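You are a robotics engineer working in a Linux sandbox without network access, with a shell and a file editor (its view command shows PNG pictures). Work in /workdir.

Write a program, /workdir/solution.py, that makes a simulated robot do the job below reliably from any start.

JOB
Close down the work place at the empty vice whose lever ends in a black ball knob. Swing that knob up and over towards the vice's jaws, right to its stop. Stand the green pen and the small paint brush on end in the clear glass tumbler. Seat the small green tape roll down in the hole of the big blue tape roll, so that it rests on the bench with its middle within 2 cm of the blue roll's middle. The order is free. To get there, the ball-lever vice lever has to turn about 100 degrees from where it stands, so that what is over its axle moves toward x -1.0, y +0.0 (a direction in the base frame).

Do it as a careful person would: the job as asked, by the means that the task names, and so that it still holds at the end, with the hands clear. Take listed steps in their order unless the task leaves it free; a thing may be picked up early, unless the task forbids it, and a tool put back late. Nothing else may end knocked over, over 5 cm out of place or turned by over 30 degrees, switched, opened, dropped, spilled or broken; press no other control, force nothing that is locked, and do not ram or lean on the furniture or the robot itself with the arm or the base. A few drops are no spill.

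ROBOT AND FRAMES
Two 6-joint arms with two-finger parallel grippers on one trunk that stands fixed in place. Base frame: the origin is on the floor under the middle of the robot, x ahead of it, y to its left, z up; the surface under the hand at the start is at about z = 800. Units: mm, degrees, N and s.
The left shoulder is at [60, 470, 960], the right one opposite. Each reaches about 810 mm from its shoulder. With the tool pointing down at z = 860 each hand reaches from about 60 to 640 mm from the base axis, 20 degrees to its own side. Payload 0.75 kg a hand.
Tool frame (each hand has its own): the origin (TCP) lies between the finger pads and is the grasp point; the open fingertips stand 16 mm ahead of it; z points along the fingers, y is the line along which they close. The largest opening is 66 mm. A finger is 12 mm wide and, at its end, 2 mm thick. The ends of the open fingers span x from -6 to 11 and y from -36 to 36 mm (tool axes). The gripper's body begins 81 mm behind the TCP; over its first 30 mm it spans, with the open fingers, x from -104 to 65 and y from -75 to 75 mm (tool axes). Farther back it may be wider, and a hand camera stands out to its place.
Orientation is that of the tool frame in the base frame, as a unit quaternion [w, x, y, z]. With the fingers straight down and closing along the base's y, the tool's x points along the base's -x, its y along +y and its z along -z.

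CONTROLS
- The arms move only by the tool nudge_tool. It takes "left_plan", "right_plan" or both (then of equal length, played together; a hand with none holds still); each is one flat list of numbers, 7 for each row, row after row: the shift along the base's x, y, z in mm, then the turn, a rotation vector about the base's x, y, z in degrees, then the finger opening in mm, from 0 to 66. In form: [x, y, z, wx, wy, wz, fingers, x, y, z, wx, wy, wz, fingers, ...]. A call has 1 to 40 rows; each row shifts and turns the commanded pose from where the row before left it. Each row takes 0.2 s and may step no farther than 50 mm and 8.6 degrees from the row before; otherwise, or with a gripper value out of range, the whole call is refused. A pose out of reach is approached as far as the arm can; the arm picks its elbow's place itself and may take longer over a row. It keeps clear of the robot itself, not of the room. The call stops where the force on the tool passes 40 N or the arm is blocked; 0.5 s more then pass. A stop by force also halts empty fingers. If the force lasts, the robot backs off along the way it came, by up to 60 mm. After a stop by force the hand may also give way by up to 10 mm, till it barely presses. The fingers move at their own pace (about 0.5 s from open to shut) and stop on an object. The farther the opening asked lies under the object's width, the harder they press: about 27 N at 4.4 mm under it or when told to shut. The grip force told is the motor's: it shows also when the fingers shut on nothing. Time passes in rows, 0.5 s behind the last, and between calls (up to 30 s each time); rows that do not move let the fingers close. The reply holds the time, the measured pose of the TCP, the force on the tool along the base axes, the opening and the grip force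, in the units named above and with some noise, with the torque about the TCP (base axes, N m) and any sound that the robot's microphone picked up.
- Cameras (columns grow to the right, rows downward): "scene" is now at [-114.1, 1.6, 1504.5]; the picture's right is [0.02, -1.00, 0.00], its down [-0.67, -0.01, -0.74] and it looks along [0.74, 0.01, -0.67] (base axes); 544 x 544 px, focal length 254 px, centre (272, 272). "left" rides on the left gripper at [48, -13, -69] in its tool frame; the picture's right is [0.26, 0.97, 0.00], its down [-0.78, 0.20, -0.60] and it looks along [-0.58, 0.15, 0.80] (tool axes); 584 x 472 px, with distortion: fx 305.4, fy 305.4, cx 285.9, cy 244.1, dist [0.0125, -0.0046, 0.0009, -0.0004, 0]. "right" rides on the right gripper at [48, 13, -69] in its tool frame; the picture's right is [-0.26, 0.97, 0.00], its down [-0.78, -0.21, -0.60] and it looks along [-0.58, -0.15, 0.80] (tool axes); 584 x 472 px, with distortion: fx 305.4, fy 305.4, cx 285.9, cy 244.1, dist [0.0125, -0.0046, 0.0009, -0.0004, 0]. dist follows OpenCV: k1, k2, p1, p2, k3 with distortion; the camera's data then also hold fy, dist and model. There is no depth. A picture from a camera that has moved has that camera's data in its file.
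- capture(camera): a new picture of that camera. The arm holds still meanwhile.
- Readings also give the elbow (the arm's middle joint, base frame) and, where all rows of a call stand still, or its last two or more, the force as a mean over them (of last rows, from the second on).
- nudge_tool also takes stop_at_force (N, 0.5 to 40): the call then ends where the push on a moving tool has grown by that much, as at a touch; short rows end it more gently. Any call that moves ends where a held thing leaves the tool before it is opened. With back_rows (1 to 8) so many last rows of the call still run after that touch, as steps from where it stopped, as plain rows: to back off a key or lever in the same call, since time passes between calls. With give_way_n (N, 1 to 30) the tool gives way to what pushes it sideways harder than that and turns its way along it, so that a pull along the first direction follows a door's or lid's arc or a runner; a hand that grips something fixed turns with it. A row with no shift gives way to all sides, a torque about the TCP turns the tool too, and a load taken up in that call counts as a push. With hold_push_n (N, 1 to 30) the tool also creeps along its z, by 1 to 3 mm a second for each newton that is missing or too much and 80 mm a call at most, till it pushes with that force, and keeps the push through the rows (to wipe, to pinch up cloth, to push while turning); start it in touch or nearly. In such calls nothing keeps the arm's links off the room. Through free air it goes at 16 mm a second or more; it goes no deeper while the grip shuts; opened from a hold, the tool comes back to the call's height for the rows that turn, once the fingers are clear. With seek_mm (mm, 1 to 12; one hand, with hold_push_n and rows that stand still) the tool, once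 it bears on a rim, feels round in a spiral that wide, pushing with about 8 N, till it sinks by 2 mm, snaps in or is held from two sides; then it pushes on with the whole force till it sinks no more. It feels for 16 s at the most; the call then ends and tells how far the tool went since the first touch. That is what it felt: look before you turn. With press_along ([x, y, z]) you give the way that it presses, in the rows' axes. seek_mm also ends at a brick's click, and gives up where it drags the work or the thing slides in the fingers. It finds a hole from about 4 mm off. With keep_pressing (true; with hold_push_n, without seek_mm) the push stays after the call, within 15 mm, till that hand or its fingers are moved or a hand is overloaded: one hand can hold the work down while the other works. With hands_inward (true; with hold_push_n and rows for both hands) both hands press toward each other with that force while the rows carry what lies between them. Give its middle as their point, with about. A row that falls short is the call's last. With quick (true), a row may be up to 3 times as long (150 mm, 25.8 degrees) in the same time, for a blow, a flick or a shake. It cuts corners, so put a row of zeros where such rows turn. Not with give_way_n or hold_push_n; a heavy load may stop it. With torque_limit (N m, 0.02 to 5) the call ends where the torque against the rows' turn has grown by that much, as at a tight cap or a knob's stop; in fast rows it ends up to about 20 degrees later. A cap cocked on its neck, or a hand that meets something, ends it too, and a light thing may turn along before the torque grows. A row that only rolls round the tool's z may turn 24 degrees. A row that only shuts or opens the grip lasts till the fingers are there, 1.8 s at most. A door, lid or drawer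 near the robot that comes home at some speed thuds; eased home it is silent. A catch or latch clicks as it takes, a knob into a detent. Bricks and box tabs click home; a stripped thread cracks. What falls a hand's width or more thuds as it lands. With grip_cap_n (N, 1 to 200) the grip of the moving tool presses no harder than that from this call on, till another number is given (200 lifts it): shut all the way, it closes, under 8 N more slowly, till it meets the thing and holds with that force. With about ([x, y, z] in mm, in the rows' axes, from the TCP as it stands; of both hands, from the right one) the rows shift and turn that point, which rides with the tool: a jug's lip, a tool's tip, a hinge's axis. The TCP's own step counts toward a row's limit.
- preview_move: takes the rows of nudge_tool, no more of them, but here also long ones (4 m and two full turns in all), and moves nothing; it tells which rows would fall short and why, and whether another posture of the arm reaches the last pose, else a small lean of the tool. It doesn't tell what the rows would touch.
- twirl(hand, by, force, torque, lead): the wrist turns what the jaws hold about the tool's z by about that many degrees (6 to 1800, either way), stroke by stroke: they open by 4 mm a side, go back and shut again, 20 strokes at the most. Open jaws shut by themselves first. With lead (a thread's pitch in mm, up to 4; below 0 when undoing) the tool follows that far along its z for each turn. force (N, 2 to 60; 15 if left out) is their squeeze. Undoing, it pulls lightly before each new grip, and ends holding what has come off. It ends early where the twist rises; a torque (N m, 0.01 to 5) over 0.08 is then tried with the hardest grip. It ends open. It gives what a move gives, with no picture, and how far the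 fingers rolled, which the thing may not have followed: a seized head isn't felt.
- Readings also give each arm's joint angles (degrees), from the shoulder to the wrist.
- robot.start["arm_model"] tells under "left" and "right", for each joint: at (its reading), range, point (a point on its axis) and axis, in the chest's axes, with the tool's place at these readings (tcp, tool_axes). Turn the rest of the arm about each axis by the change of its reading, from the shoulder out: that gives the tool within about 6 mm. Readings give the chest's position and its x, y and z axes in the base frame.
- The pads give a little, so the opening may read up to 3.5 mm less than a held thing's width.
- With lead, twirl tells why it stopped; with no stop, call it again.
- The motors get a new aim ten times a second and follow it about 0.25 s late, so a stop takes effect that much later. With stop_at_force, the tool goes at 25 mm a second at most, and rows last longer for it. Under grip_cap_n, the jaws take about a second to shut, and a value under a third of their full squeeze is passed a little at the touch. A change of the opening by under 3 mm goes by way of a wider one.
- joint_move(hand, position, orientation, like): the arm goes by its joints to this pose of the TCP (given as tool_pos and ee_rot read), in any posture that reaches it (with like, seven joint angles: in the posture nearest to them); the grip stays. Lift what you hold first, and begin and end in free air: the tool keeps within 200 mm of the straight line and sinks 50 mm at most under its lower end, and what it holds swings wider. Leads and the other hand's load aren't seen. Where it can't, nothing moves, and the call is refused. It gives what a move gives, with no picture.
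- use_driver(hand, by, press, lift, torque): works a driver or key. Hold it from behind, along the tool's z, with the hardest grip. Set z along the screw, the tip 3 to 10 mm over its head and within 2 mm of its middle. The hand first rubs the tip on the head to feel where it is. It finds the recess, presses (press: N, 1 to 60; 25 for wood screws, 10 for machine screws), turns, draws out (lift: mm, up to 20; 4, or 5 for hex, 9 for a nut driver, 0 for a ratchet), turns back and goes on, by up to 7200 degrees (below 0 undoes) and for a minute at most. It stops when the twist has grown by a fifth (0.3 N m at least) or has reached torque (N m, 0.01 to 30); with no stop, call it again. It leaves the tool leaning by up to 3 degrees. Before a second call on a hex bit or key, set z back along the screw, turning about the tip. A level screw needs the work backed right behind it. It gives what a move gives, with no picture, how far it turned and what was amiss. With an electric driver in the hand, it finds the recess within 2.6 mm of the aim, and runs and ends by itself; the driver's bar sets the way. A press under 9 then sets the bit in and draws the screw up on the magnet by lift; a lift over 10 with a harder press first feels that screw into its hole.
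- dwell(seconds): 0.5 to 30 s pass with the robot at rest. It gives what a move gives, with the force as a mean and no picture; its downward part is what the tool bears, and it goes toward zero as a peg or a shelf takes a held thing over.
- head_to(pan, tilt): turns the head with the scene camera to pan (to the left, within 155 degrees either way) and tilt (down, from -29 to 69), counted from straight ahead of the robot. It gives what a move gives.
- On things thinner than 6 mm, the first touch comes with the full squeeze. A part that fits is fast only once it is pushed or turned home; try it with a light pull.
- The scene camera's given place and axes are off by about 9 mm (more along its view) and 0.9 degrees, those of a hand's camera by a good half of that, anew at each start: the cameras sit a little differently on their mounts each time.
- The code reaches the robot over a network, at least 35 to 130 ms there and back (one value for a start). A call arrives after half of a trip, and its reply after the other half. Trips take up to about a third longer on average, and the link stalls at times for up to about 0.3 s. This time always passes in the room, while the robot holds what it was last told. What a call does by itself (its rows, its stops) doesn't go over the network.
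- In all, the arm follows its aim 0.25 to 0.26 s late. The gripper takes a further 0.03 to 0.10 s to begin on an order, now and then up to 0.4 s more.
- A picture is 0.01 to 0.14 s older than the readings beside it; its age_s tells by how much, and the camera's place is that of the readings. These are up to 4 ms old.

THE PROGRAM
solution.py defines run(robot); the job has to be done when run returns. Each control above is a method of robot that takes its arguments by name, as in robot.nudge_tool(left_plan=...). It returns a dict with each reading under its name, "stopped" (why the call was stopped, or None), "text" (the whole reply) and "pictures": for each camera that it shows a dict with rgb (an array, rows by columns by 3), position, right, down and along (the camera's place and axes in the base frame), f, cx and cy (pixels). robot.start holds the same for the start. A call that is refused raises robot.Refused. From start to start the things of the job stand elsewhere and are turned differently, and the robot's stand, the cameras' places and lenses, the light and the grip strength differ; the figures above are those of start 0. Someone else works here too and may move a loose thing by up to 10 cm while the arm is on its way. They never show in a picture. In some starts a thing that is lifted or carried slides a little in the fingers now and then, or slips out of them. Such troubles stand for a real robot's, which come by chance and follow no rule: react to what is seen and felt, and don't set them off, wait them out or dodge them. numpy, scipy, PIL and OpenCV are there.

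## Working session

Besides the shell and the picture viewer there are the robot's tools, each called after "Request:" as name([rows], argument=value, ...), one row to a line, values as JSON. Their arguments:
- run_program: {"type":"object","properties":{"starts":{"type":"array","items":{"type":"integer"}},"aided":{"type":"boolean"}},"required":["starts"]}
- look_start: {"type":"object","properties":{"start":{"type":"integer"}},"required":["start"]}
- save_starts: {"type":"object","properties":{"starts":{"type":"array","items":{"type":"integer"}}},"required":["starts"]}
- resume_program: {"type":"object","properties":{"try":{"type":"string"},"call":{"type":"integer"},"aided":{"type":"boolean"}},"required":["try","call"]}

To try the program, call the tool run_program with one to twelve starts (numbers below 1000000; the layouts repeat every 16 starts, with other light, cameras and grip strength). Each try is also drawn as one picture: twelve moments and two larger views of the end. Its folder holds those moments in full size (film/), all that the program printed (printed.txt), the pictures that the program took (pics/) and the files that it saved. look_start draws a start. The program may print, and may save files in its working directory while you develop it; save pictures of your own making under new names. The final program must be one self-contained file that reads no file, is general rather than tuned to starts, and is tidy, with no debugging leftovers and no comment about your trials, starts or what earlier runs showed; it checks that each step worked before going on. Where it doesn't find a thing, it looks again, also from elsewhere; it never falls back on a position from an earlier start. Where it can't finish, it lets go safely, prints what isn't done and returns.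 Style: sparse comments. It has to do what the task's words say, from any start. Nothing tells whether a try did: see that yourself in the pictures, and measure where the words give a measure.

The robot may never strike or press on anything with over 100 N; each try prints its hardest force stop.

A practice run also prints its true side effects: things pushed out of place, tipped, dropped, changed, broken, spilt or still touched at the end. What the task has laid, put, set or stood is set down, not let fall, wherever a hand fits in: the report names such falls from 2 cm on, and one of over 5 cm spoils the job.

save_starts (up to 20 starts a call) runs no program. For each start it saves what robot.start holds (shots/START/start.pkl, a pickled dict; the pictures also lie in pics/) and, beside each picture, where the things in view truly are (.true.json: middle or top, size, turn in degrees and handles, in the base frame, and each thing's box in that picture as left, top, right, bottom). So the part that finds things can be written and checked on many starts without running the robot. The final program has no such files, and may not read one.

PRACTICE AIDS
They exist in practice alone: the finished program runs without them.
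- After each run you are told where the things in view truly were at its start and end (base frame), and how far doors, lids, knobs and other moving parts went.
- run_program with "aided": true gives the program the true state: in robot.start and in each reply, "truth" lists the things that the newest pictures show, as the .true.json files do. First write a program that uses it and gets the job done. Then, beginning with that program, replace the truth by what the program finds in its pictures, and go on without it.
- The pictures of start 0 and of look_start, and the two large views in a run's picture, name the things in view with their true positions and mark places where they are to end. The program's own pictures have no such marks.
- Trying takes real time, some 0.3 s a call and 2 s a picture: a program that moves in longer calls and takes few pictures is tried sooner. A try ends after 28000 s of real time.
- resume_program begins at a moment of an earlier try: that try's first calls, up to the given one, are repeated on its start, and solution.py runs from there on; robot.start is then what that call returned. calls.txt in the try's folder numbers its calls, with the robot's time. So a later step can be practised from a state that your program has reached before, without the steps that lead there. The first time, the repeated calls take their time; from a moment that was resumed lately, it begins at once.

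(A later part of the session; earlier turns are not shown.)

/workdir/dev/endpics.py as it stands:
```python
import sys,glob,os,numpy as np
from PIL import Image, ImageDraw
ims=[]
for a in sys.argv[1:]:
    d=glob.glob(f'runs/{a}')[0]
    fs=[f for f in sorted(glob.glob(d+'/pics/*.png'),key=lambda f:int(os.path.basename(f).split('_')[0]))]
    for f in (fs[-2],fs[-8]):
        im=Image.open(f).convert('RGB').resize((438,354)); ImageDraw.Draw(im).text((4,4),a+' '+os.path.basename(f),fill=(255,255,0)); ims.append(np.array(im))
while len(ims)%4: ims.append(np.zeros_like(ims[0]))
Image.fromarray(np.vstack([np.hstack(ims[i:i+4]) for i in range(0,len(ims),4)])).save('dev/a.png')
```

Request:
run_program(starts=[110,111,112,113,114,115,116,117,118,119,120,121])

```text
start 110: the program ran to its end; ended at 440 s after 247 calls; force stops 0; side effects: none; picture: runs/047_start110/film.png
truly, at the start (base frame, mm): ball-lever vice lever middle [620.0, 113.0, 924.0], turned to 100.0 degrees (shut 0.0, open 100.0); green pen middle [429.0, -112.0, 804.0], turned 177.0 degrees; tumbler middle [308.0, 25.0, 846.0], turned -81.0 degrees; paint brush middle [354.0, -211.0, 806.0], turned 16.0 degrees; insulating tape middle [280.0, 393.0, 809.0], turned -144.0 degrees; slotted stator middle [391.0, -610.0, 908.0], turned -117.0 degrees; ball-lever vice jaw middle [433.0, 113.0, 879.0], slid to -12.0 (shut -14.0, open 2.0); masking tape middle [316.0, 206.0, 812.0], turned -180.0 degrees; slotted stator middle [395.0, -610.0, 836.0], turned -170.0 degrees; insulation slip middle [394.0, 165.0, 800.0], turned 170.0 degrees; wound stator middle [478.0, 408.0, 898.0], turned -179.0 degrees; wound stator middle [522.0, 409.0, 935.0], turned 91.0 degrees; wound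 stator middle [434.0, 409.0, 861.0], turned 179.0 degrees; wound stator middle [566.0, 408.0, 972.0], turned -90.0 degrees; wound stator middle [390.0, 408.0, 824.0], turned -89.0 degrees; wound stator middle [522.0, 409.0, 861.0], turned 178.0 degrees
truly, at the end (base frame, mm): ball-lever vice lever middle [526.0, 113.0, 925.0], turned to -6.0 degrees (shut 0.0, open 100.0); tumbler middle [308.0, 25.0, 846.0], turned -81.0 degrees; paint brush middle [294.0, 38.0, 876.0], turned -45.0 degrees; insulating tape middle [317.0, 204.0, 809.0], turned -142.0 degrees; slotted stator middle [391.0, -610.0, 908.0], turned -117.0 degrees; wound stator middle [471.0, 500.0, 898.0], turned -88.0 degrees; wound stator middle [514.0, 500.0, 935.0], turned 179.0 degrees; wound stator middle [427.0, 499.0, 861.0], turned -91.0 degrees; wound stator middle [478.0, 408.0, 898.0], turned -179.0 degrees; wound stator middle [434.0, 409.0, 861.0], turned 179.0 degrees; wound stator middle [522.0, 409.0, 935.0], turned 91.0 degrees; wound stator middle [558.0, 500.0, 972.0], turned -92.0 degrees; wound stator middle [383.0, 500.0, 824.0], turned -90.0 degrees; wound stator middle [390.0, 408.0, 824.0], turned -89.0 degrees; wound stator middle [566.0, 408.0, 972.0], turned -90.0 degrees; slotted stator middle [395.0, -610.0, 836.0], turned -170.0 degrees
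truly, parts that move: ball-lever vice lever turns from 0 (shut) to 100 (open) degrees: 100 at the start, -6 to 100 on the way, -6 at the end; ball-lever vice jaw slides from -14 (shut) to 2 (open) mm: -12 at the start, -12 to 0.7 on the way, 0.7 at the end; spray trigger turns from 0 (shut) to 20 (open) degrees: -0 at the start, -0 to -0 on the way, -0 at the end
the green roll has moved
The work place is closed down.

start 111: the program ran to its end; ended at 400 s after 223 calls; force stops 0; side effects: none; picture: runs/047_start111/film.png
truly, at the start (base frame, mm): ball-lever vice lever middle [620.0, 113.0, 924.0], turned to 100.0 degrees (shut 0.0, open 100.0); green pen middle [293.0, -130.0, 804.0], turned 3.0 degrees; tumbler middle [391.0, 25.0, 846.0], turned 130.0 degrees; paint brush middle [278.0, -304.0, 806.0], turned 173.0 degrees; insulating tape middle [292.0, 368.0, 809.0], turned -31.0 degrees; ball-lever vice jaw middle [433.0, 113.0, 879.0], slid to -12.0 (shut -14.0, open 2.0); masking tape middle [406.0, 248.0, 812.0], turned 180.0 degrees; insulation slip middle [394.0, 165.0, 800.0], turned 170.0 degrees; wound stator middle [522.0, 408.0, 935.0], turned 91.0 degrees; wound stator middle [478.0, 408.0, 898.0], turned -179.0 degrees; wound stator middle [566.0, 408.0, 972.0], turned -90.0 degrees; wound stator middle [434.0, 409.0, 861.0], turned 179.0 degrees; insulation slip middle [509.0, -36.0, 800.0], turned 160.0 degrees; wound stator middle [390.0, 408.0, 824.0], turned -89.0 degrees; wound stator middle [566.0, 407.0, 898.0], turned 89.0 degrees; wound stator middle [522.0, 408.0, 861.0], turned 178.0 degrees
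truly, at the end (base frame, mm): ball-lever vice lever middle [526.0, 113.0, 925.0], turned to -6.0 degrees (shut 0.0, open 100.0); green pen middle [394.0, 35.0, 866.0], turned -110.0 degrees; tumbler middle [391.0, 25.0, 846.0], turned 130.0 degrees; paint brush middle [419.0, 33.0, 886.0], turned -167.0 degrees; insulating tape middle [403.0, 246.0, 809.0], turned -16.0 degrees; slotted stator middle [391.0, -610.0, 908.0], turned -117.0 degrees; wound stator middle [471.0, 500.0, 898.0], turned -88.0 degrees; wound stator middle [514.0, 500.0, 935.0], turned 179.0 degrees; wound stator middle [427.0, 499.0, 861.0], turned -91.0 degrees; wound stator middle [478.0, 408.0, 898.0], turned -179.0 degrees; wound stator middle [434.0, 409.0, 861.0], turned 179.0 degrees; wound stator middle [522.0, 408.0, 935.0], turned 91.0 degrees; wound stator middle [558.0, 500.0, 972.0], turned -92.0 degrees; wound stator middle [383.0, 499.0, 824.0], turned -90.0 degrees; wound stator middle [390.0, 408.0, 824.0], turned -89.0 degrees; wound stator middle [566.0, 408.0, 972.0], turned -90.0 degrees
truly, parts that move: ball-lever vice lever turns from 0 (shut) to 100 (open) degrees: 100 at the start, -6 to 100 on the way, -6 at the end; ball-lever vice jaw slides from -14 (shut) to 2 (open) mm: -12 at the start, -12 to 0.7 on the way, 0.7 at the end; spray trigger turns from 0 (shut) to 20 (open) degrees: -0 at the start, -0 to -0 on the way, -0 at the end
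The work place is closed down.

start 112: the program ran to its end; ended at 420 s after 223 calls; force stops 0; side effects: none; picture: runs/047_start112/film.png
truly, at the start (base frame, mm): ball-lever vice lever middle [620.0, 113.0, 924.0], turned to 100.0 degrees (shut 0.0, open 100.0); green pen middle [420.0, -163.0, 804.0], turned 174.0 degrees; tumbler middle [423.0, -9.0, 846.0], turned 10.0 degrees; paint brush middle [245.0, -313.0, 806.0], turned -104.0 degrees; insulating tape middle [290.0, 371.0, 809.0], turned -49.0 degrees; ball-lever vice jaw middle [433.0, 113.0, 879.0], slid to -12.0 (shut -14.0, open 2.0); insulation slip middle [394.0, 165.0, 800.0], turned 170.0 degrees; wound stator middle [522.0, 409.0, 935.0], turned 91.0 degrees; wound stator middle [478.0, 408.0, 898.0], turned -179.0 degrees; masking tape middle [422.0, 290.0, 812.0], turned -180.0 degrees; wound stator middle [566.0, 408.0, 972.0], turned -90.0 degrees; wound stator middle [434.0, 409.0, 861.0], turned 179.0 degrees; insulation slip middle [509.0, -36.0, 800.0], turned 160.0 degrees; wound stator middle [390.0, 408.0, 824.0], turned -89.0 degrees; insulation slip middle [543.0, -139.0, 800.0], turned -160.0 degrees; wound stator middle [522.0, 409.0, 861.0], turned 178.0 degrees
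truly, at the end (base frame, mm): ball-lever vice lever middle [526.0, 113.0, 925.0], turned to -6.0 degrees (shut 0.0, open 100.0); green pen middle [440.0, 12.0, 874.0], turned -63.0 degrees; tumbler middle [423.0, -9.0, 846.0], turned 10.0 degrees; paint brush middle [419.0, 10.0, 876.0], turned -80.0 degrees; insulating tape middle [424.0, 291.0, 809.0], turned -77.0 degrees; slotted stator middle [391.0, -610.0, 908.0], turned -117.0 degrees; wound stator middle [471.0, 500.0, 898.0], turned -88.0 degrees; wound stator middle [514.0, 500.0, 935.0], turned 179.0 degrees; wound stator middle [427.0, 499.0, 861.0], turned -91.0 degrees; wound stator middle [478.0, 408.0, 898.0], turned -179.0 degrees; wound stator middle [434.0, 409.0, 861.0], turned 179.0 degrees; wound stator middle [522.0, 409.0, 935.0], turned 91.0 degrees; wound stator middle [558.0, 500.0, 972.0], turned -92.0 degrees; wound stator middle [383.0, 500.0, 824.0], turned -90.0 degrees; wound stator middle [390.0, 408.0, 824.0], turned -89.0 degrees; wound stator middle [566.0, 408.0, 972.0], turned -90.0 degrees
truly, parts that move: ball-lever vice lever turns from 0 (shut) to 100 (open) degrees: 100 at the start, -6 to 100 on the way, -6 at the end; ball-lever vice jaw slides from -14 (shut) to 2 (open) mm: -12 at the start, -12 to 0.7 on the way, 0.7 at the end; red-grip vice lever turns from 0 (shut) to 100 (open) degrees: -0.8 at the start, -0.8 to -0.8 on the way, -0.8 at the end; spray trigger turns from 0 (shut) to 20 (open) degrees: -0 at the start, -0 to -0 on the way, -0 at the end
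The work place is closed down.

start 113: the program ran to its end; ended at 385 s after 219 calls; force stops 0; side effects: none; picture: runs/047_start113/film.png
truly, at the start (base frame, mm): ball-lever vice lever middle [620.0, 113.0, 924.0], turned to 100.0 degrees (shut 0.0, open 100.0); green pen middle [414.0, -138.0, 804.0], turned -136.0 degrees; tumbler middle [295.0, -107.0, 846.0], turned 64.0 degrees; paint brush middle [357.0, -306.0, 806.0], turned 27.0 degrees; insulating tape middle [300.0, 316.0, 809.0], turned 7.0 degrees; ball-lever vice jaw middle [433.0, 113.0, 879.0], slid to -12.0 (shut -14.0, open 2.0); masking tape middle [283.0, 203.0, 812.0], turned -180.0 degrees; insulation slip middle [394.0, 165.0, 800.0], turned 170.0 degrees; wound stator middle [478.0, 408.0, 898.0], turned -179.0 degrees; insulation slip middle [509.0, -36.0, 800.0], turned 160.0 degrees; wound stator middle [434.0, 409.0, 861.0], turned 179.0 degrees; wound stator middle [522.0, 409.0, 935.0], turned 91.0 degrees; wound stator middle [390.0, 408.0, 824.0], turned -89.0 degrees; wound stator middle [566.0, 408.0, 972.0], turned -90.0 degrees; insulation slip middle [543.0, -139.0, 800.0], turned -160.0 degrees
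truly, at the end (base frame, mm): ball-lever vice lever middle [526.0, 113.0, 925.0], turned to -6.0 degrees (shut 0.0, open 100.0); tumbler middle [295.0, -107.0, 846.0], turned 64.0 degrees; paint brush middle [278.0, -98.0, 876.0], turned -24.0 degrees; insulating tape middle [285.0, 200.0, 809.0], turned -40.0 degrees; slotted stator middle [391.0, -610.0, 908.0], turned -117.0 degrees; wound stator middle [471.0, 500.0, 898.0], turned -88.0 degrees; wound stator middle [514.0, 500.0, 935.0], turned 179.0 degrees; wound stator middle [427.0, 499.0, 861.0], turned -91.0 degrees; wound stator middle [478.0, 408.0, 898.0], turned -179.0 degrees; wound stator middle [434.0, 409.0, 861.0], turned 179.0 degrees; wound stator middle [522.0, 409.0, 935.0], turned 91.0 degrees; wound stator middle [558.0, 500.0, 972.0], turned -92.0 degrees; wound stator middle [383.0, 500.0, 824.0], turned -90.0 degrees; wound stator middle [390.0, 408.0, 824.0], turned -89.0 degrees; wound stator middle [566.0, 408.0, 972.0], turned -90.0 degrees; slotted stator middle [395.0, -610.0, 836.0], turned -170.0 degrees
truly, parts that move: ball-lever vice lever turns from 0 (shut) to 100 (open) degrees: 100 at the start, -6 to 100 on the way, -6 at the end; ball-lever vice jaw slides from -14 (shut) to 2 (open) mm: -12 at the start, -12 to 0.7 on the way, 0.7 at the end; red-grip vice lever turns from 0 (shut) to 100 (open) degrees: -0.8 at the start, -0.8 to -0.8 on the way, -0.8 at the end; spray trigger turns from 0 (shut) to 20 (open) degrees: -0 at the start, -0 to -0 on the way, -0 at the end
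The work place is closed down.

start 114: the program ran to its end; ended at 398 s after 225 calls; force stops 0; side effects: none; picture: runs/047_start114/film.png
truly, at the start (base frame, mm): ball-lever vice lever middle [620.0, -87.0, 924.0], turned to 100.0 degrees (shut 0.0, open 100.0); green pen middle [403.0, -250.0, 804.0], turned 102.0 degrees; tumbler middle [241.0, -240.0, 846.0], turned 91.0 degrees; paint brush middle [414.0, -374.0, 806.0], turned 171.0 degrees; insulating tape middle [261.0, 201.0, 809.0], turned 39.0 degrees; bare core middle [512.0, 536.0, 908.0], turned -167.0 degrees; bare core middle [524.0, 439.0, 908.0], turned -104.0 degrees; ball-lever vice jaw middle [432.0, -87.0, 879.0], slid to -12.0 (shut -14.0, open 2.0); wound stator middle [514.0, 300.0, 935.0], turned 179.0 degrees; wound stator middle [471.0, 300.0, 898.0], turned -88.0 degrees; bare core middle [512.0, 537.0, 877.0], turned -110.0 degrees; bare core middle [522.0, 437.0, 877.0], turned -170.0 degrees; wound stator middle [558.0, 300.0, 972.0], turned -92.0 degrees; wound stator middle [427.0, 299.0, 861.0], turned -91.0 degrees; slot tamper middle [388.0, 519.0, 802.0], turned -90.0 degrees; bare core middle [602.0, 520.0, 939.0], turned -115.0 degrees
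truly, at the end (base frame, mm): ball-lever vice lever middle [526.0, -87.0, 925.0], turned to -6.0 degrees (shut 0.0, open 100.0); green pen middle [249.0, -247.0, 866.0], turned 142.0 degrees; tumbler middle [241.0, -240.0, 846.0], turned 91.0 degrees; paint brush middle [270.0, -241.0, 886.0], turned 177.0 degrees; insulating tape middle [269.0, -6.0, 809.0], turned -3.0 degrees; bare core middle [512.0, 536.0, 908.0], turned -167.0 degrees; bare core middle [524.0, 439.0, 908.0], turned -104.0 degrees; slot tamper middle [388.0, 519.0, 802.0], turned -90.0 degrees; wound stator middle [471.0, 300.0, 898.0], turned -88.0 degrees; bare core middle [512.0, 537.0, 877.0], turned -110.0 degrees; wound stator middle [427.0, 299.0, 861.0], turned -91.0 degrees; wound stator middle [514.0, 300.0, 935.0], turned 179.0 degrees; bare core middle [522.0, 437.0, 877.0], turned -170.0 degrees; wound stator middle [383.0, 299.0, 824.0], turned -90.0 degrees; insulation slip middle [411.0, 386.0, 800.0], turned -155.0 degrees; wound stator middle [558.0, 300.0, 972.0], turned -92.0 degrees
truly, parts that move: ball-lever vice lever turns from 0 (shut) to 100 (open) degrees: 100 at the start, -6 to 100 on the way, -6 at the end; ball-lever vice jaw slides from -14 (shut) to 2 (open) mm: -12 at the start, -12 to 0.7 on the way, 0.7 at the end; red-grip vice lever turns from 0 (shut) to 100 (open) degrees: -0.8 at the start, -0.8 to -0.8 on the way, -0.8 at the end; spray trigger turns from 0 (shut) to 20 (open) degrees: -0 at the start, -0 to -0 on the way, -0 at the end; red-grip vice jaw slides from -14 (shut) to 2 (open) mm: 0.1 at the start, 0.1 to 0.1 on the way, 0.1 at the end
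The work place is closed down.

start 115: the program ran to its end; ended at 423 s after 230 calls; force stops 0; side effects: none; picture: runs/047_start115/film.png
truly, at the start (base frame, mm): ball-lever vice lever middle [620.0, 113.0, 924.0], turned to 100.0 degrees (shut 0.0, open 100.0); green pen middle [419.0, -120.0, 804.0], turned 29.0 degrees; tumbler middle [294.0, -99.0, 846.0], turned 12.0 degrees; paint brush middle [271.0, -269.0, 806.0], turned 73.0 degrees; insulating tape middle [254.0, 438.0, 809.0], turned -168.0 degrees; slotted stator middle [391.0, -610.0, 908.0], turned -117.0 degrees; ball-lever vice jaw middle [433.0, 113.0, 879.0], slid to -12.0 (shut -14.0, open 2.0); masking tape middle [261.0, 236.0, 812.0], turned 180.0 degrees; slotted stator middle [395.0, -610.0, 836.0], turned -170.0 degrees; wound stator middle [478.0, 408.0, 898.0], turned -179.0 degrees; insulation slip middle [394.0, 165.0, 800.0], turned 170.0 degrees; wound stator middle [522.0, 409.0, 935.0], turned 91.0 degrees; wound stator middle [434.0, 409.0, 861.0], turned 179.0 degrees; wound stator middle [566.0, 408.0, 972.0], turned -90.0 degrees; wound stator middle [390.0, 408.0, 824.0], turned -89.0 degrees; wound stator middle [522.0, 409.0, 861.0], turned 178.0 degrees
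truly, at the end (base frame, mm): ball-lever vice lever middle [526.0, 113.0, 925.0], turned to -6.0 degrees (shut 0.0, open 100.0); green pen middle [303.0, -127.0, 877.0], turned -8.0 degrees; tumbler middle [294.0, -99.0, 846.0], turned 12.0 degrees; paint brush middle [311.0, -108.0, 876.0], turned 153.0 degrees; insulating tape middle [261.0, 235.0, 809.0], turned -167.0 degrees; slotted stator middle [391.0, -610.0, 908.0], turned -117.0 degrees; wound stator middle [471.0, 500.0, 898.0], turned -88.0 degrees; wound stator middle [514.0, 500.0, 935.0], turned 179.0 degrees; wound stator middle [427.0, 499.0, 861.0], turned -91.0 degrees; wound stator middle [478.0, 408.0, 898.0], turned -179.0 degrees; wound stator middle [434.0, 409.0, 861.0], turned 179.0 degrees; wound stator middle [522.0, 409.0, 935.0], turned 91.0 degrees; wound stator middle [558.0, 500.0, 972.0], turned -92.0 degrees; wound stator middle [383.0, 500.0, 824.0], turned -90.0 degrees; wound stator middle [390.0, 408.0, 824.0], turned -89.0 degrees; wound stator middle [566.0, 408.0, 972.0], turned -90.0 degrees
truly, parts that move: ball-lever vice lever turns from 0 (shut) to 100 (open) degrees: 100 at the start, -6 to 100 on the way, -6 at the end; ball-lever vice jaw slides from -14 (shut) to 2 (open) mm: -12 at the start, -12 to 0.7 on the way, 0.7 at the end; red-grip vice lever turns from 0 (shut) to 100 (open) degrees: -0.8 at the start, -0.8 to -0.8 on the way, -0.8 at the end; spray trigger turns from 0 (shut) to 20 (open) degrees: -0 at the start, -0 to -0 on the way, -0 at the end
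The work place is closed down.

start 116: the program ran to its end; ended at 427 s after 234 calls; force stops 0; side effects: none; picture: runs/047_start116/film.png
truly, at the start (base frame, mm): ball-lever vice lever middle [620.0, 113.0, 924.0], turned to 100.0 degrees (shut 0.0, open 100.0); green pen middle [443.0, -132.0, 804.0], turned 45.0 degrees; tumbler middle [312.0, -7.0, 846.0], turned 59.0 degrees; paint brush middle [263.0, -316.0, 806.0], turned -90.0 degrees; insulating tape middle [261.0, 397.0, 809.0], turned 166.0 degrees; slotted stator middle [391.0, -610.0, 908.0], turned -117.0 degrees; ball-lever vice jaw middle [433.0, 113.0, 879.0], slid to -12.0 (shut -14.0, open 2.0); masking tape middle [425.0, 253.0, 812.0], turned -180.0 degrees; insulation slip middle [394.0, 165.0, 800.0], turned 170.0 degrees; slotted stator middle [395.0, -610.0, 836.0], turned -170.0 degrees; wound stator middle [478.0, 408.0, 898.0], turned -179.0 degrees; wound stator middle [522.0, 409.0, 935.0], turned 91.0 degrees; wound stator middle [434.0, 409.0, 861.0], turned 179.0 degrees; wound stator middle [566.0, 408.0, 972.0], turned -90.0 degrees; wound stator middle [390.0, 408.0, 824.0], turned -89.0 degrees; wound stator middle [522.0, 409.0, 861.0], turned 178.0 degrees
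truly, at the end (base frame, mm): ball-lever vice lever middle [526.0, 113.0, 925.0], turned to -6.0 degrees (shut 0.0, open 100.0); green pen middle [296.0, -5.0, 869.0], turned 140.0 degrees; tumbler middle [312.0, -7.0, 846.0], turned 59.0 degrees; paint brush middle [296.0, 18.0, 887.0], turned -58.0 degrees; insulating tape middle [425.0, 251.0, 809.0], turned -179.0 degrees; slotted stator middle [391.0, -610.0, 908.0], turned -117.0 degrees; wound stator middle [471.0, 500.0, 898.0], turned -88.0 degrees; wound stator middle [514.0, 500.0, 935.0], turned 179.0 degrees; wound stator middle [427.0, 499.0, 861.0], turned -91.0 degrees; wound stator middle [478.0, 408.0, 898.0], turned -179.0 degrees; wound stator middle [434.0, 409.0, 861.0], turned 179.0 degrees; wound stator middle [522.0, 409.0, 935.0], turned 91.0 degrees; wound stator middle [558.0, 500.0, 972.0], turned -92.0 degrees; wound stator middle [383.0, 500.0, 824.0], turned -90.0 degrees; wound stator middle [390.0, 408.0, 824.0], turned -89.0 degrees; wound stator middle [566.0, 408.0, 972.0], turned -90.0 degrees
truly, parts that move: ball-lever vice lever turns from 0 (shut) to 100 (open) degrees: 100 at the start, -6 to 100 on the way, -6 at the end; ball-lever vice jaw slides from -14 (shut) to 2 (open) mm: -12 at the start, -12 to 0.7 on the way, 0.7 at the end; spray trigger turns from 0 (shut) to 20 (open) degrees: -0 at the start, -0 to -0 on the way, -0 at the end
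The work place is closed down.

start 117: the program ran to its end; ended at 412 s after 229 calls; force stops 0; side effects: none; picture: runs/047_start117/film.png
truly, at the start (base frame, mm): ball-lever vice lever middle [620.0, -87.0, 924.0], turned to 100.0 degrees (shut 0.0, open 100.0); green pen middle [401.0, -229.0, 804.0], turned -71.0 degrees; tumbler middle [278.0, -183.0, 846.0], turned 166.0 degrees; paint brush middle [331.0, -391.0, 806.0], turned 71.0 degrees; insulating tape middle [240.0, 210.0, 809.0], turned -142.0 degrees; ball-lever vice jaw middle [433.0, -87.0, 879.0], slid to -12.0 (shut -14.0, open 2.0); bare core middle [511.0, 536.0, 908.0], turned -167.0 degrees; bare core middle [524.0, 439.0, 908.0], turned -104.0 degrees; wound stator middle [514.0, 300.0, 935.0], turned 179.0 degrees; wound stator middle [471.0, 300.0, 898.0], turned -88.0 degrees; bare core middle [511.0, 537.0, 877.0], turned -110.0 degrees; bare core middle [522.0, 438.0, 877.0], turned -170.0 degrees; wound stator middle [558.0, 300.0, 972.0], turned -92.0 degrees; wound stator middle [427.0, 299.0, 861.0], turned -91.0 degrees; slot tamper middle [387.0, 519.0, 802.0], turned -90.0 degrees; bare core middle [601.0, 520.0, 939.0], turned -115.0 degrees
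truly, at the end (base frame, mm): ball-lever vice lever middle [526.0, -87.0, 925.0], turned to -6.0 degrees (shut 0.0, open 100.0); green pen middle [297.0, -161.0, 877.0], turned -12.0 degrees; tumbler middle [278.0, -183.0, 846.0], turned 166.0 degrees; paint brush middle [297.0, -182.0, 876.0], turned -174.0 degrees; insulating tape middle [413.0, 29.0, 809.0], turned -83.0 degrees; bare core middle [511.0, 536.0, 908.0], turned -167.0 degrees; bare core middle [524.0, 439.0, 908.0], turned -104.0 degrees; slot tamper middle [387.0, 519.0, 802.0], turned -90.0 degrees; bare core middle [511.0, 537.0, 877.0], turned -110.0 degrees; wound stator middle [471.0, 300.0, 898.0], turned -88.0 degrees; wound stator middle [514.0, 300.0, 935.0], turned 179.0 degrees; bare core middle [522.0, 438.0, 877.0], turned -170.0 degrees; wound stator middle [427.0, 299.0, 861.0], turned -91.0 degrees; wound stator middle [558.0, 300.0, 972.0], turned -92.0 degrees; insulation slip middle [411.0, 387.0, 800.0], turned -155.0 degrees; wound stator middle [383.0, 300.0, 824.0], turned -90.0 degrees
truly, parts that move: ball-lever vice lever turns from 0 (shut) to 100 (open) degrees: 100 at the start, -6 to 100 on the way, -6 at the end; ball-lever vice jaw slides from -14 (shut) to 2 (open) mm: -12 at the start, -12 to 0.7 on the way, 0.7 at the end; spray trigger turns from 0 (shut) to 20 (open) degrees: -0 at the start, -0 to -0 on the way, -0 at the end; red-grip vice lever turns from 0 (shut) to 100 (open) degrees: -0.8 at the start, -0.8 to -0.8 on the way, -0.8 at the end; red-grip vice jaw slides from -14 (shut) to 2 (open) mm: 0.1 at the start, 0.1 to 0.1 on the way, 0.1 at the end
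The work place is closed down.

start 118: the program ran to its end; ended at 410 s after 220 calls; force stops 0; side effects: none; picture: runs/047_start118/film.png
truly, at the start (base frame, mm): ball-lever vice lever middle [620.0, 113.0, 924.0], turned to 100.0 degrees (shut 0.0, open 100.0); green pen middle [456.0, -144.0, 804.0], turned -69.0 degrees; tumbler middle [294.0, -15.0, 846.0], turned 39.0 degrees; paint brush middle [296.0, -332.0, 806.0], turned -66.0 degrees; insulating tape middle [249.0, 363.0, 809.0], turned -179.0 degrees; ball-lever vice jaw middle [433.0, 113.0, 879.0], slid to -12.0 (shut -14.0, open 2.0); masking tape middle [343.0, 250.0, 812.0], turned 180.0 degrees; insulation slip middle [394.0, 165.0, 800.0], turned 170.0 degrees; wound stator middle [522.0, 408.0, 935.0], turned 91.0 degrees; wound stator middle [478.0, 408.0, 898.0], turned -179.0 degrees; wound stator middle [566.0, 408.0, 972.0], turned -90.0 degrees; wound stator middle [434.0, 409.0, 861.0], turned 179.0 degrees; wound stator middle [390.0, 408.0, 824.0], turned -89.0 degrees; insulation slip middle [509.0, -36.0, 800.0], turned 160.0 degrees; wound stator middle [566.0, 407.0, 898.0], turned 89.0 degrees; wound stator middle [522.0, 408.0, 861.0], turned 178.0 degrees
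truly, at the end (base frame, mm): ball-lever vice lever middle [526.0, 113.0, 925.0], turned to -6.0 degrees (shut 0.0, open 100.0); green pen middle [290.0, -5.0, 867.0], turned -79.0 degrees; tumbler middle [294.0, -15.0, 846.0], turned 39.0 degrees; paint brush middle [269.0, -1.0, 886.0], turned -30.0 degrees; insulating tape middle [342.0, 247.0, 809.0], turned -166.0 degrees; slotted stator middle [391.0, -610.0, 908.0], turned -117.0 degrees; wound stator middle [471.0, 500.0, 898.0], turned -88.0 degrees; wound stator middle [514.0, 500.0, 935.0], turned 179.0 degrees; wound stator middle [427.0, 499.0, 861.0], turned -91.0 degrees; wound stator middle [478.0, 408.0, 898.0], turned -179.0 degrees; wound stator middle [434.0, 409.0, 861.0], turned 179.0 degrees; wound stator middle [522.0, 408.0, 935.0], turned 91.0 degrees; wound stator middle [558.0, 500.0, 972.0], turned -92.0 degrees; wound stator middle [383.0, 499.0, 824.0], turned -90.0 degrees; wound stator middle [390.0, 408.0, 824.0], turned -89.0 degrees; wound stator middle [566.0, 408.0, 972.0], turned -90.0 degrees
truly, parts that move: ball-lever vice lever turns from 0 (shut) to 100 (open) degrees: 100 at the start, -6 to 100 on the way, -6 at the end; ball-lever vice jaw slides from -14 (shut) to 2 (open) mm: -12 at the start, -12 to 0.7 on the way, 0.7 at the end; spray trigger turns from 0 (shut) to 20 (open) degrees: -0 at the start, -0 to -0 on the way, -0 at the end
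The work place is closed down.

start 119: the program ran to its end; ended at 455 s after 262 calls; force stops 0; side effects: none; picture: runs/047_start119/film.png
truly, at the start (base frame, mm): ball-lever vice lever middle [620.0, 113.0, 924.0], turned to 100.0 degrees (shut 0.0, open 100.0); green pen middle [371.0, -144.0, 804.0], turned -15.0 degrees; tumbler middle [419.0, -40.0, 846.0], turned -33.0 degrees; paint brush middle [285.0, -234.0, 806.0], turned 23.0 degrees; insulating tape middle [257.0, 450.0, 809.0], turned -171.0 degrees; slotted stator middle [391.0, -610.0, 908.0], turned -117.0 degrees; ball-lever vice jaw middle [433.0, 113.0, 879.0], slid to -12.0 (shut -14.0, open 2.0); masking tape middle [329.0, 255.0, 812.0], turned -180.0 degrees; slotted stator middle [395.0, -610.0, 836.0], turned -170.0 degrees; insulation slip middle [394.0, 165.0, 800.0], turned 170.0 degrees; wound stator middle [478.0, 408.0, 898.0], turned -179.0 degrees; wound stator middle [522.0, 409.0, 935.0], turned 91.0 degrees; wound stator middle [434.0, 409.0, 861.0], turned 179.0 degrees; wound stator middle [566.0, 408.0, 972.0], turned -90.0 degrees; wound stator middle [390.0, 408.0, 824.0], turned -89.0 degrees; wound stator middle [522.0, 409.0, 861.0], turned 178.0 degrees
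truly, at the end (base frame, mm): ball-lever vice lever middle [526.0, 113.0, 925.0], turned to -6.0 degrees (shut 0.0, open 100.0); tumbler middle [419.0, -40.0, 846.0], turned -33.0 degrees; paint brush middle [403.0, -28.0, 876.0], turned -38.0 degrees; insulating tape middle [330.0, 256.0, 809.0], turned -173.0 degrees; slotted stator middle [391.0, -610.0, 908.0], turned -117.0 degrees; wound stator middle [471.0, 500.0, 898.0], turned -88.0 degrees; wound stator middle [427.0, 499.0, 861.0], turned -91.0 degrees; wound stator middle [514.0, 500.0, 935.0], turned 179.0 degrees; wound stator middle [478.0, 408.0, 898.0], turned -179.0 degrees; wound stator middle [434.0, 409.0, 861.0], turned 179.0 degrees; wound stator middle [522.0, 409.0, 935.0], turned 91.0 degrees; wound stator middle [383.0, 500.0, 824.0], turned -90.0 degrees; wound stator middle [558.0, 500.0, 972.0], turned -92.0 degrees; wound stator middle [390.0, 408.0, 824.0], turned -89.0 degrees; wound stator middle [566.0, 408.0, 972.0], turned -90.0 degrees; slotted stator middle [395.0, -610.0, 836.0], turned -170.0 degrees
truly, parts that move: ball-lever vice lever turns from 0 (shut) to 100 (open) degrees: 100 at the start, -6 to 100 on the way, -6 at the end; ball-lever vice jaw slides from -14 (shut) to 2 (open) mm: -12 at the start, -12 to 0.7 on the way, 0.7 at the end; spray trigger turns from 0 (shut) to 20 (open) degrees: -0 at the start, -0 to -0 on the way, -0 at the end
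the green roll has moved
The work place is closed down.

start 120: the program ran to its end; ended at 420 s after 219 calls; force stops 0; side effects: none; picture: runs/047_start120/film.png
truly, at the start (base frame, mm): ball-lever vice lever middle [620.0, 113.0, 924.0], turned to 100.0 degrees (shut 0.0, open 100.0); green pen middle [420.0, -131.0, 804.0], turned -92.0 degrees; tumbler middle [305.0, 39.0, 846.0], turned -109.0 degrees; paint brush middle [323.0, -364.0, 806.0], turned 173.0 degrees; insulating tape middle [247.0, 363.0, 809.0], turned 53.0 degrees; ball-lever vice jaw middle [433.0, 113.0, 879.0], slid to -12.0 (shut -14.0, open 2.0); masking tape middle [389.0, 253.0, 812.0], turned 180.0 degrees; insulation slip middle [394.0, 165.0, 800.0], turned 170.0 degrees; wound stator middle [478.0, 408.0, 898.0], turned -179.0 degrees; wound stator middle [522.0, 408.0, 935.0], turned 91.0 degrees; wound stator middle [434.0, 409.0, 861.0], turned 179.0 degrees; wound stator middle [566.0, 408.0, 972.0], turned -90.0 degrees; wound stator middle [390.0, 408.0, 824.0], turned -89.0 degrees; insulation slip middle [509.0, -36.0, 800.0], turned 160.0 degrees; wound stator middle [522.0, 408.0, 861.0], turned 178.0 degrees; wound stator middle [566.0, 407.0, 898.0], turned 89.0 degrees
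truly, at the end (base frame, mm): ball-lever vice lever middle [526.0, 113.0, 925.0], turned to -6.0 degrees (shut 0.0, open 100.0); green pen middle [279.0, 34.0, 873.0], turned -54.0 degrees; tumbler middle [305.0, 39.0, 846.0], turned -108.0 degrees; paint brush middle [291.0, 52.0, 876.0], turned -40.0 degrees; insulating tape middle [387.0, 252.0, 809.0], turned 58.0 degrees; slotted stator middle [391.0, -610.0, 908.0], turned -117.0 degrees; wound stator middle [471.0, 500.0, 898.0], turned -88.0 degrees; wound stator middle [427.0, 499.0, 861.0], turned -91.0 degrees; wound stator middle [514.0, 500.0, 935.0], turned 179.0 degrees; wound stator middle [478.0, 408.0, 898.0], turned -179.0 degrees; wound stator middle [434.0, 409.0, 861.0], turned 179.0 degrees; wound stator middle [522.0, 408.0, 935.0], turned 91.0 degrees; wound stator middle [383.0, 499.0, 824.0], turned -90.0 degrees; wound stator middle [558.0, 500.0, 972.0], turned -92.0 degrees; wound stator middle [390.0, 408.0, 824.0], turned -89.0 degrees; wound stator middle [566.0, 408.0, 972.0], turned -90.0 degrees
truly, parts that move: ball-lever vice lever turns from 0 (shut) to 100 (open) degrees: 100 at the start, -6 to 100 on the way, -6 at the end; ball-lever vice jaw slides from -14 (shut) to 2 (open) mm: -12 at the start, -12 to 0.7 on the way, 0.7 at the end; spray trigger turns from 0 (shut) to 20 (open) degrees: -0 at the start, -0 to -0 on the way, -0 at the end
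The work place is closed down.

start 121: the program ran to its end; ended at 407 s after 229 calls; force stops 0; side effects: none; picture: runs/047_start121/film.png
truly, at the start (base frame, mm): ball-lever vice lever middle [620.0, 213.0, 924.0], turned to 100.0 degrees (shut 0.0, open 100.0); green pen middle [351.0, -97.0, 804.0], turned 11.0 degrees; tumbler middle [412.0, 28.0, 846.0], turned 86.0 degrees; paint brush middle [388.0, -240.0, 806.0], turned -61.0 degrees; insulating tape middle [259.0, 446.0, 809.0], turned 97.0 degrees; slotted stator middle [391.0, -510.0, 908.0], turned -117.0 degrees; ball-lever vice jaw middle [433.0, 213.0, 879.0], slid to -12.0 (shut -14.0, open 2.0); slotted stator middle [395.0, -510.0, 836.0], turned -170.0 degrees; masking tape middle [406.0, 349.0, 812.0], turned -180.0 degrees; insulation slip middle [394.0, 265.0, 800.0], turned 170.0 degrees; wound stator middle [522.0, 509.0, 935.0], turned 91.0 degrees; wound stator middle [478.0, 508.0, 898.0], turned -179.0 degrees; wound stator middle [566.0, 508.0, 972.0], turned -90.0 degrees; wound stator middle [434.0, 509.0, 861.0], turned 179.0 degrees; wound stator middle [390.0, 508.0, 824.0], turned -89.0 degrees; wound stator middle [566.0, 507.0, 898.0], turned 90.0 degrees
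truly, at the end (base frame, mm): ball-lever vice lever middle [526.0, 213.0, 925.0], turned to -6.0 degrees (shut 0.0, open 100.0); green pen middle [389.0, 41.0, 873.0], turned -94.0 degrees; tumbler middle [412.0, 28.0, 846.0], turned 86.0 degrees; paint brush middle [410.0, 47.0, 876.0], turned -83.0 degrees; insulating tape middle [405.0, 345.0, 809.0], turned 107.0 degrees; slotted stator middle [391.0, -510.0, 908.0], turned -117.0 degrees; wound stator middle [478.0, 508.0, 898.0], turned -179.0 degrees; wound stator middle [434.0, 509.0, 861.0], turned 179.0 degrees; wound stator middle [522.0, 509.0, 935.0], turned 91.0 degrees; slotted stator middle [395.0, -510.0, 836.0], turned -170.0 degrees; wound stator middle [471.0, 600.0, 898.0], turned -88.0 degrees; wound stator middle [390.0, 508.0, 824.0], turned -89.0 degrees; wound stator middle [566.0, 508.0, 972.0], turned -90.0 degrees; wound stator middle [514.0, 600.0, 935.0], turned 179.0 degrees; wound stator middle [427.0, 599.0, 861.0], turned -91.0 degrees; wound stator middle [558.0, 600.0, 972.0], turned -92.0 degrees
truly, parts that move: ball-lever vice lever turns from 0 (shut) to 100 (open) degrees: 100 at the start, -6 to 100 on the way, -6 at the end; ball-lever vice jaw slides from -14 (shut) to 2 (open) mm: -12 at the start, -12 to 0.7 on the way, 0.7 at the end; spray trigger turns from 0 (shut) to 20 (open) degrees: -0 at the start, -0 to -0 on the way, -0 at the end; red-grip vice lever turns from 0 (shut) to 100 (open) degrees: -0.8 at the start, -0.8 to -0.8 on the way, -0.8 at the end
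The work place is closed down.
```

```bash
cd /workdir; python3 dev/endpics.py 047_start110 047_start111 047_start112 047_start113 047_start114 047_start115; cp dev/a.png dev/b.png; python3 dev/endpics.py 047_start116 047_start117 047_start118 047_start119 047_start120 047_start121; cmp solution.py runs/047_start121/solution.py && echo same; for r in runs/047_*; do echo $r $(cat $r/printed.txt); done
```

```text
same
runs/047_start110 the green roll has moved The work place is closed down.
runs/047_start111 The work place is closed down.
runs/047_start112 The work place is closed down.
runs/047_start113 The work place is closed down.
runs/047_start114 The work place is closed down.
runs/047_start115 The work place is closed down.
runs/047_start116 The work place is closed down.
runs/047_start117 The work place is closed down.
runs/047_start118 The work place is closed down.
runs/047_start119 the green roll has moved The work place is closed down.
runs/047_start120 The work place is closed down.
runs/047_start121 The work place is closed down.
```

View /workdir/dev/b.png

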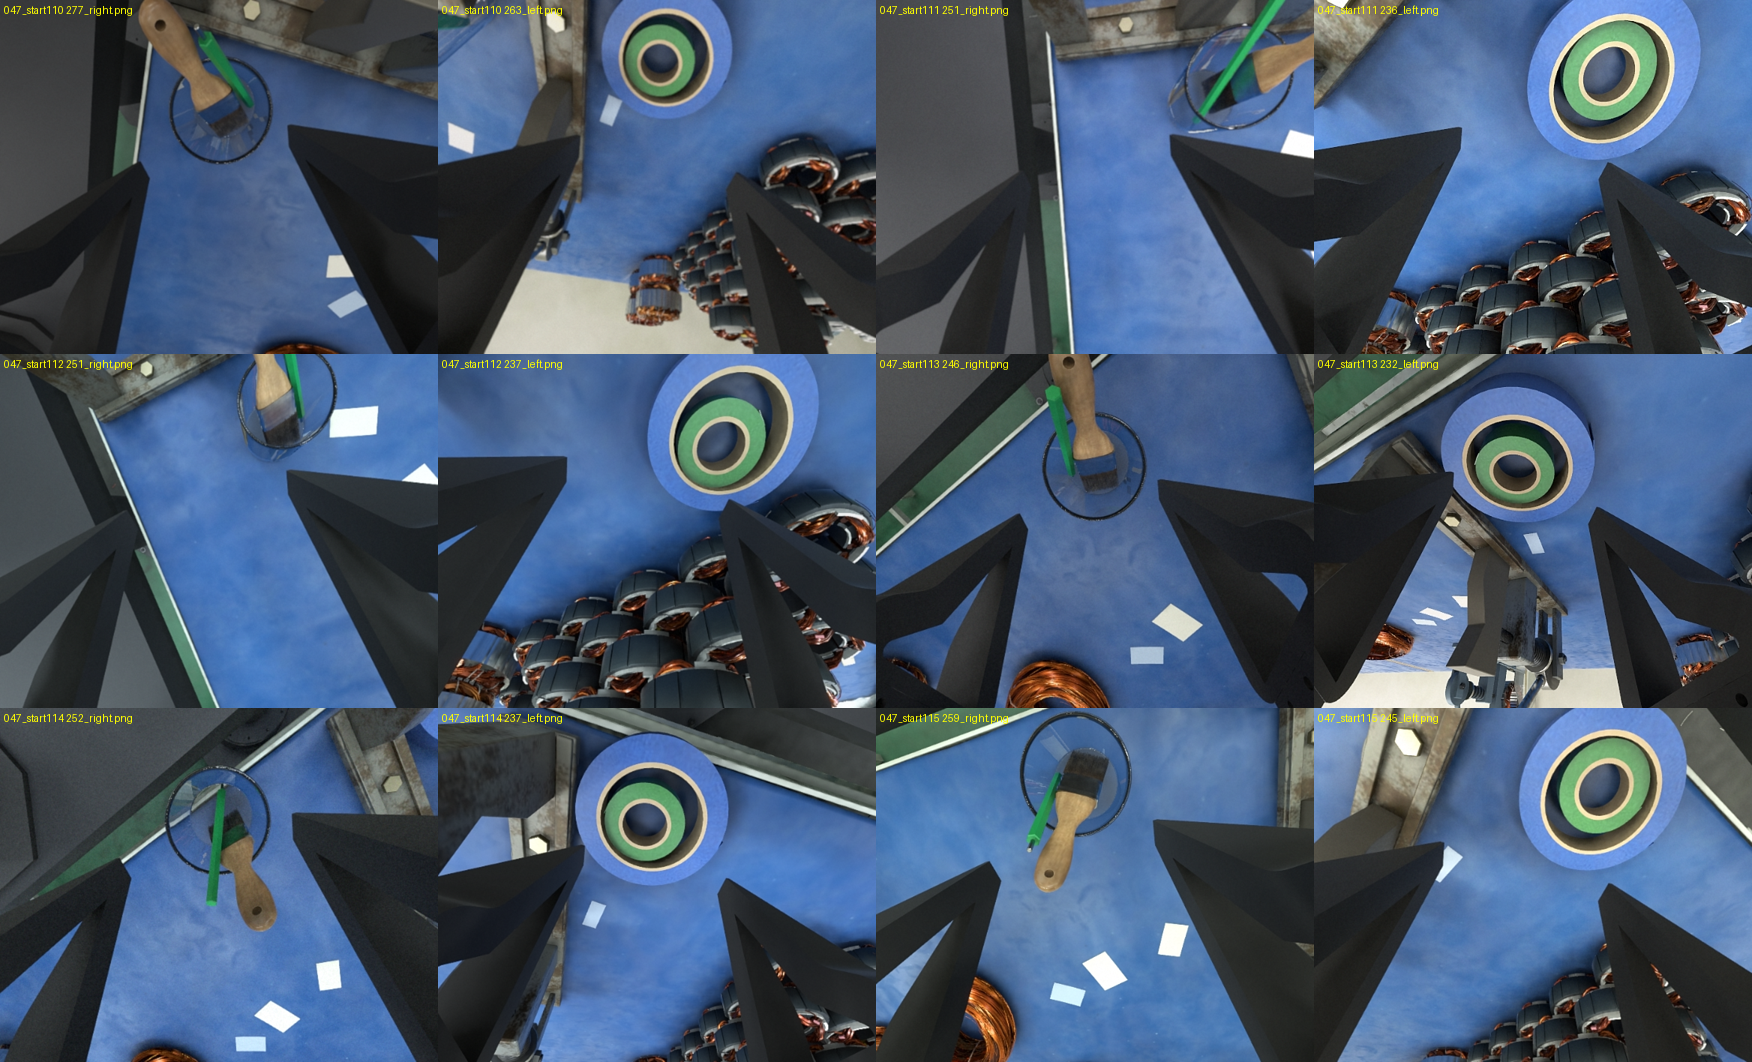

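View /workdir/dev/a.png

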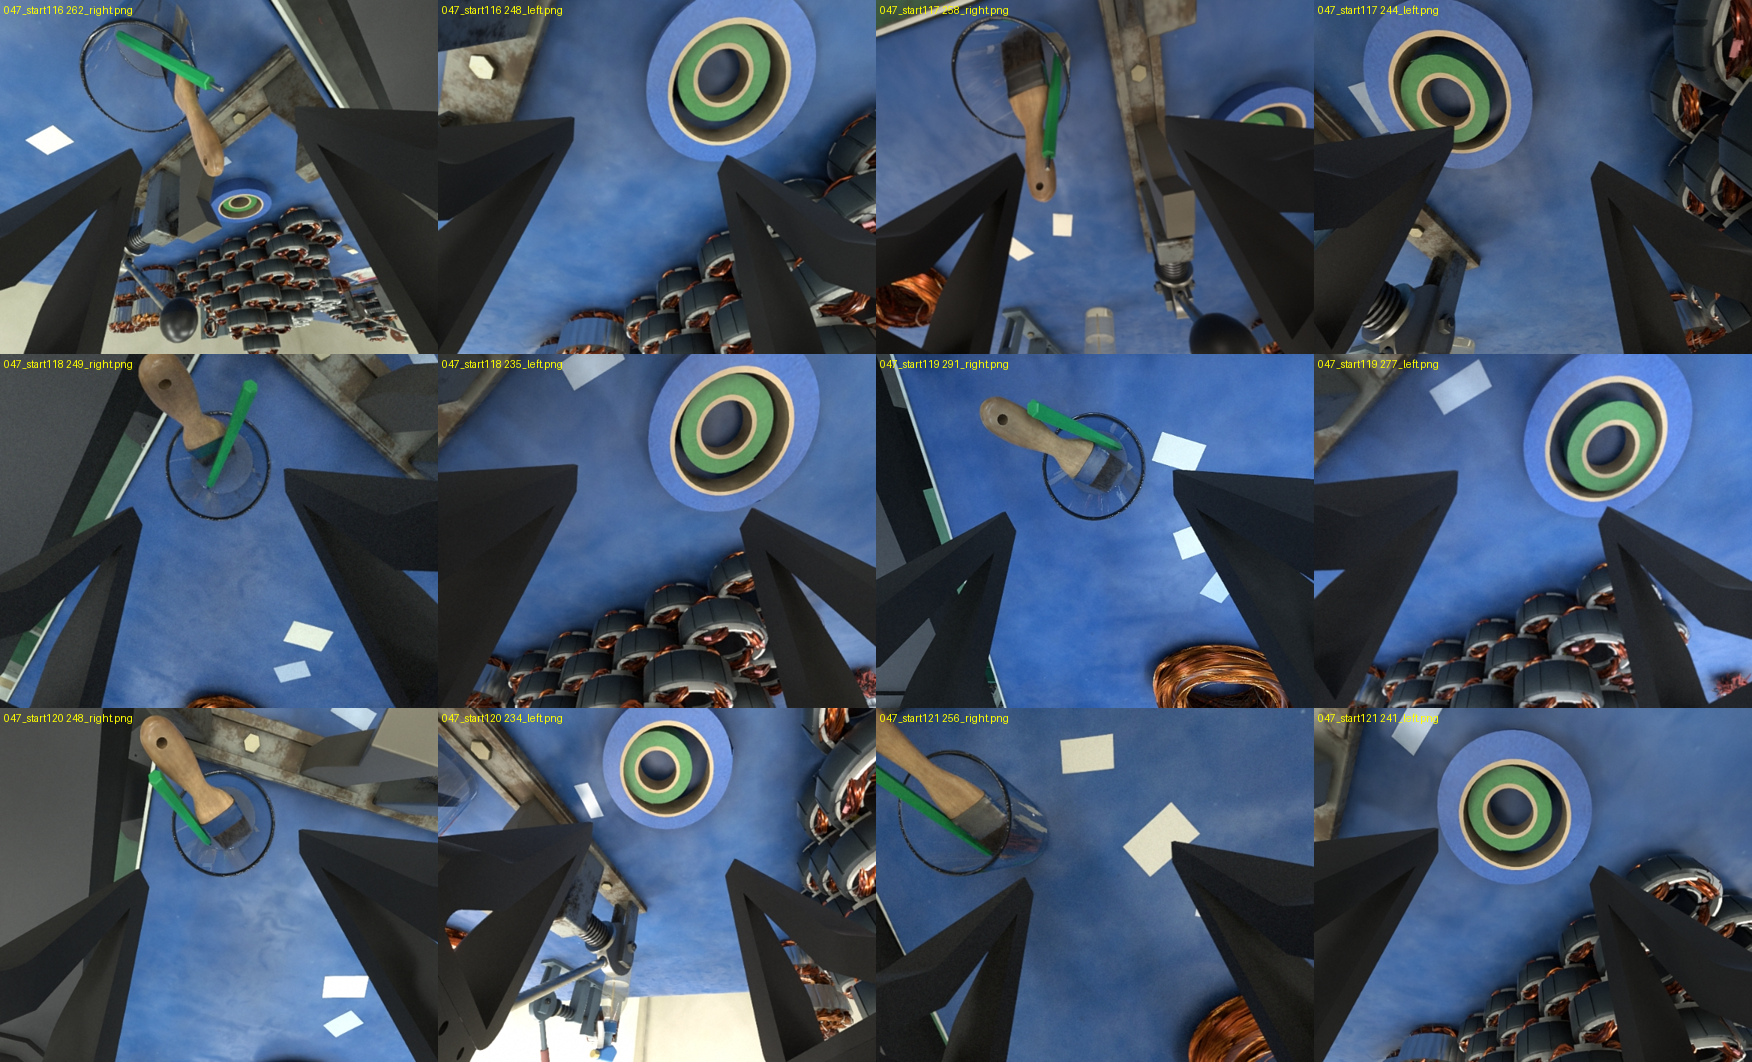

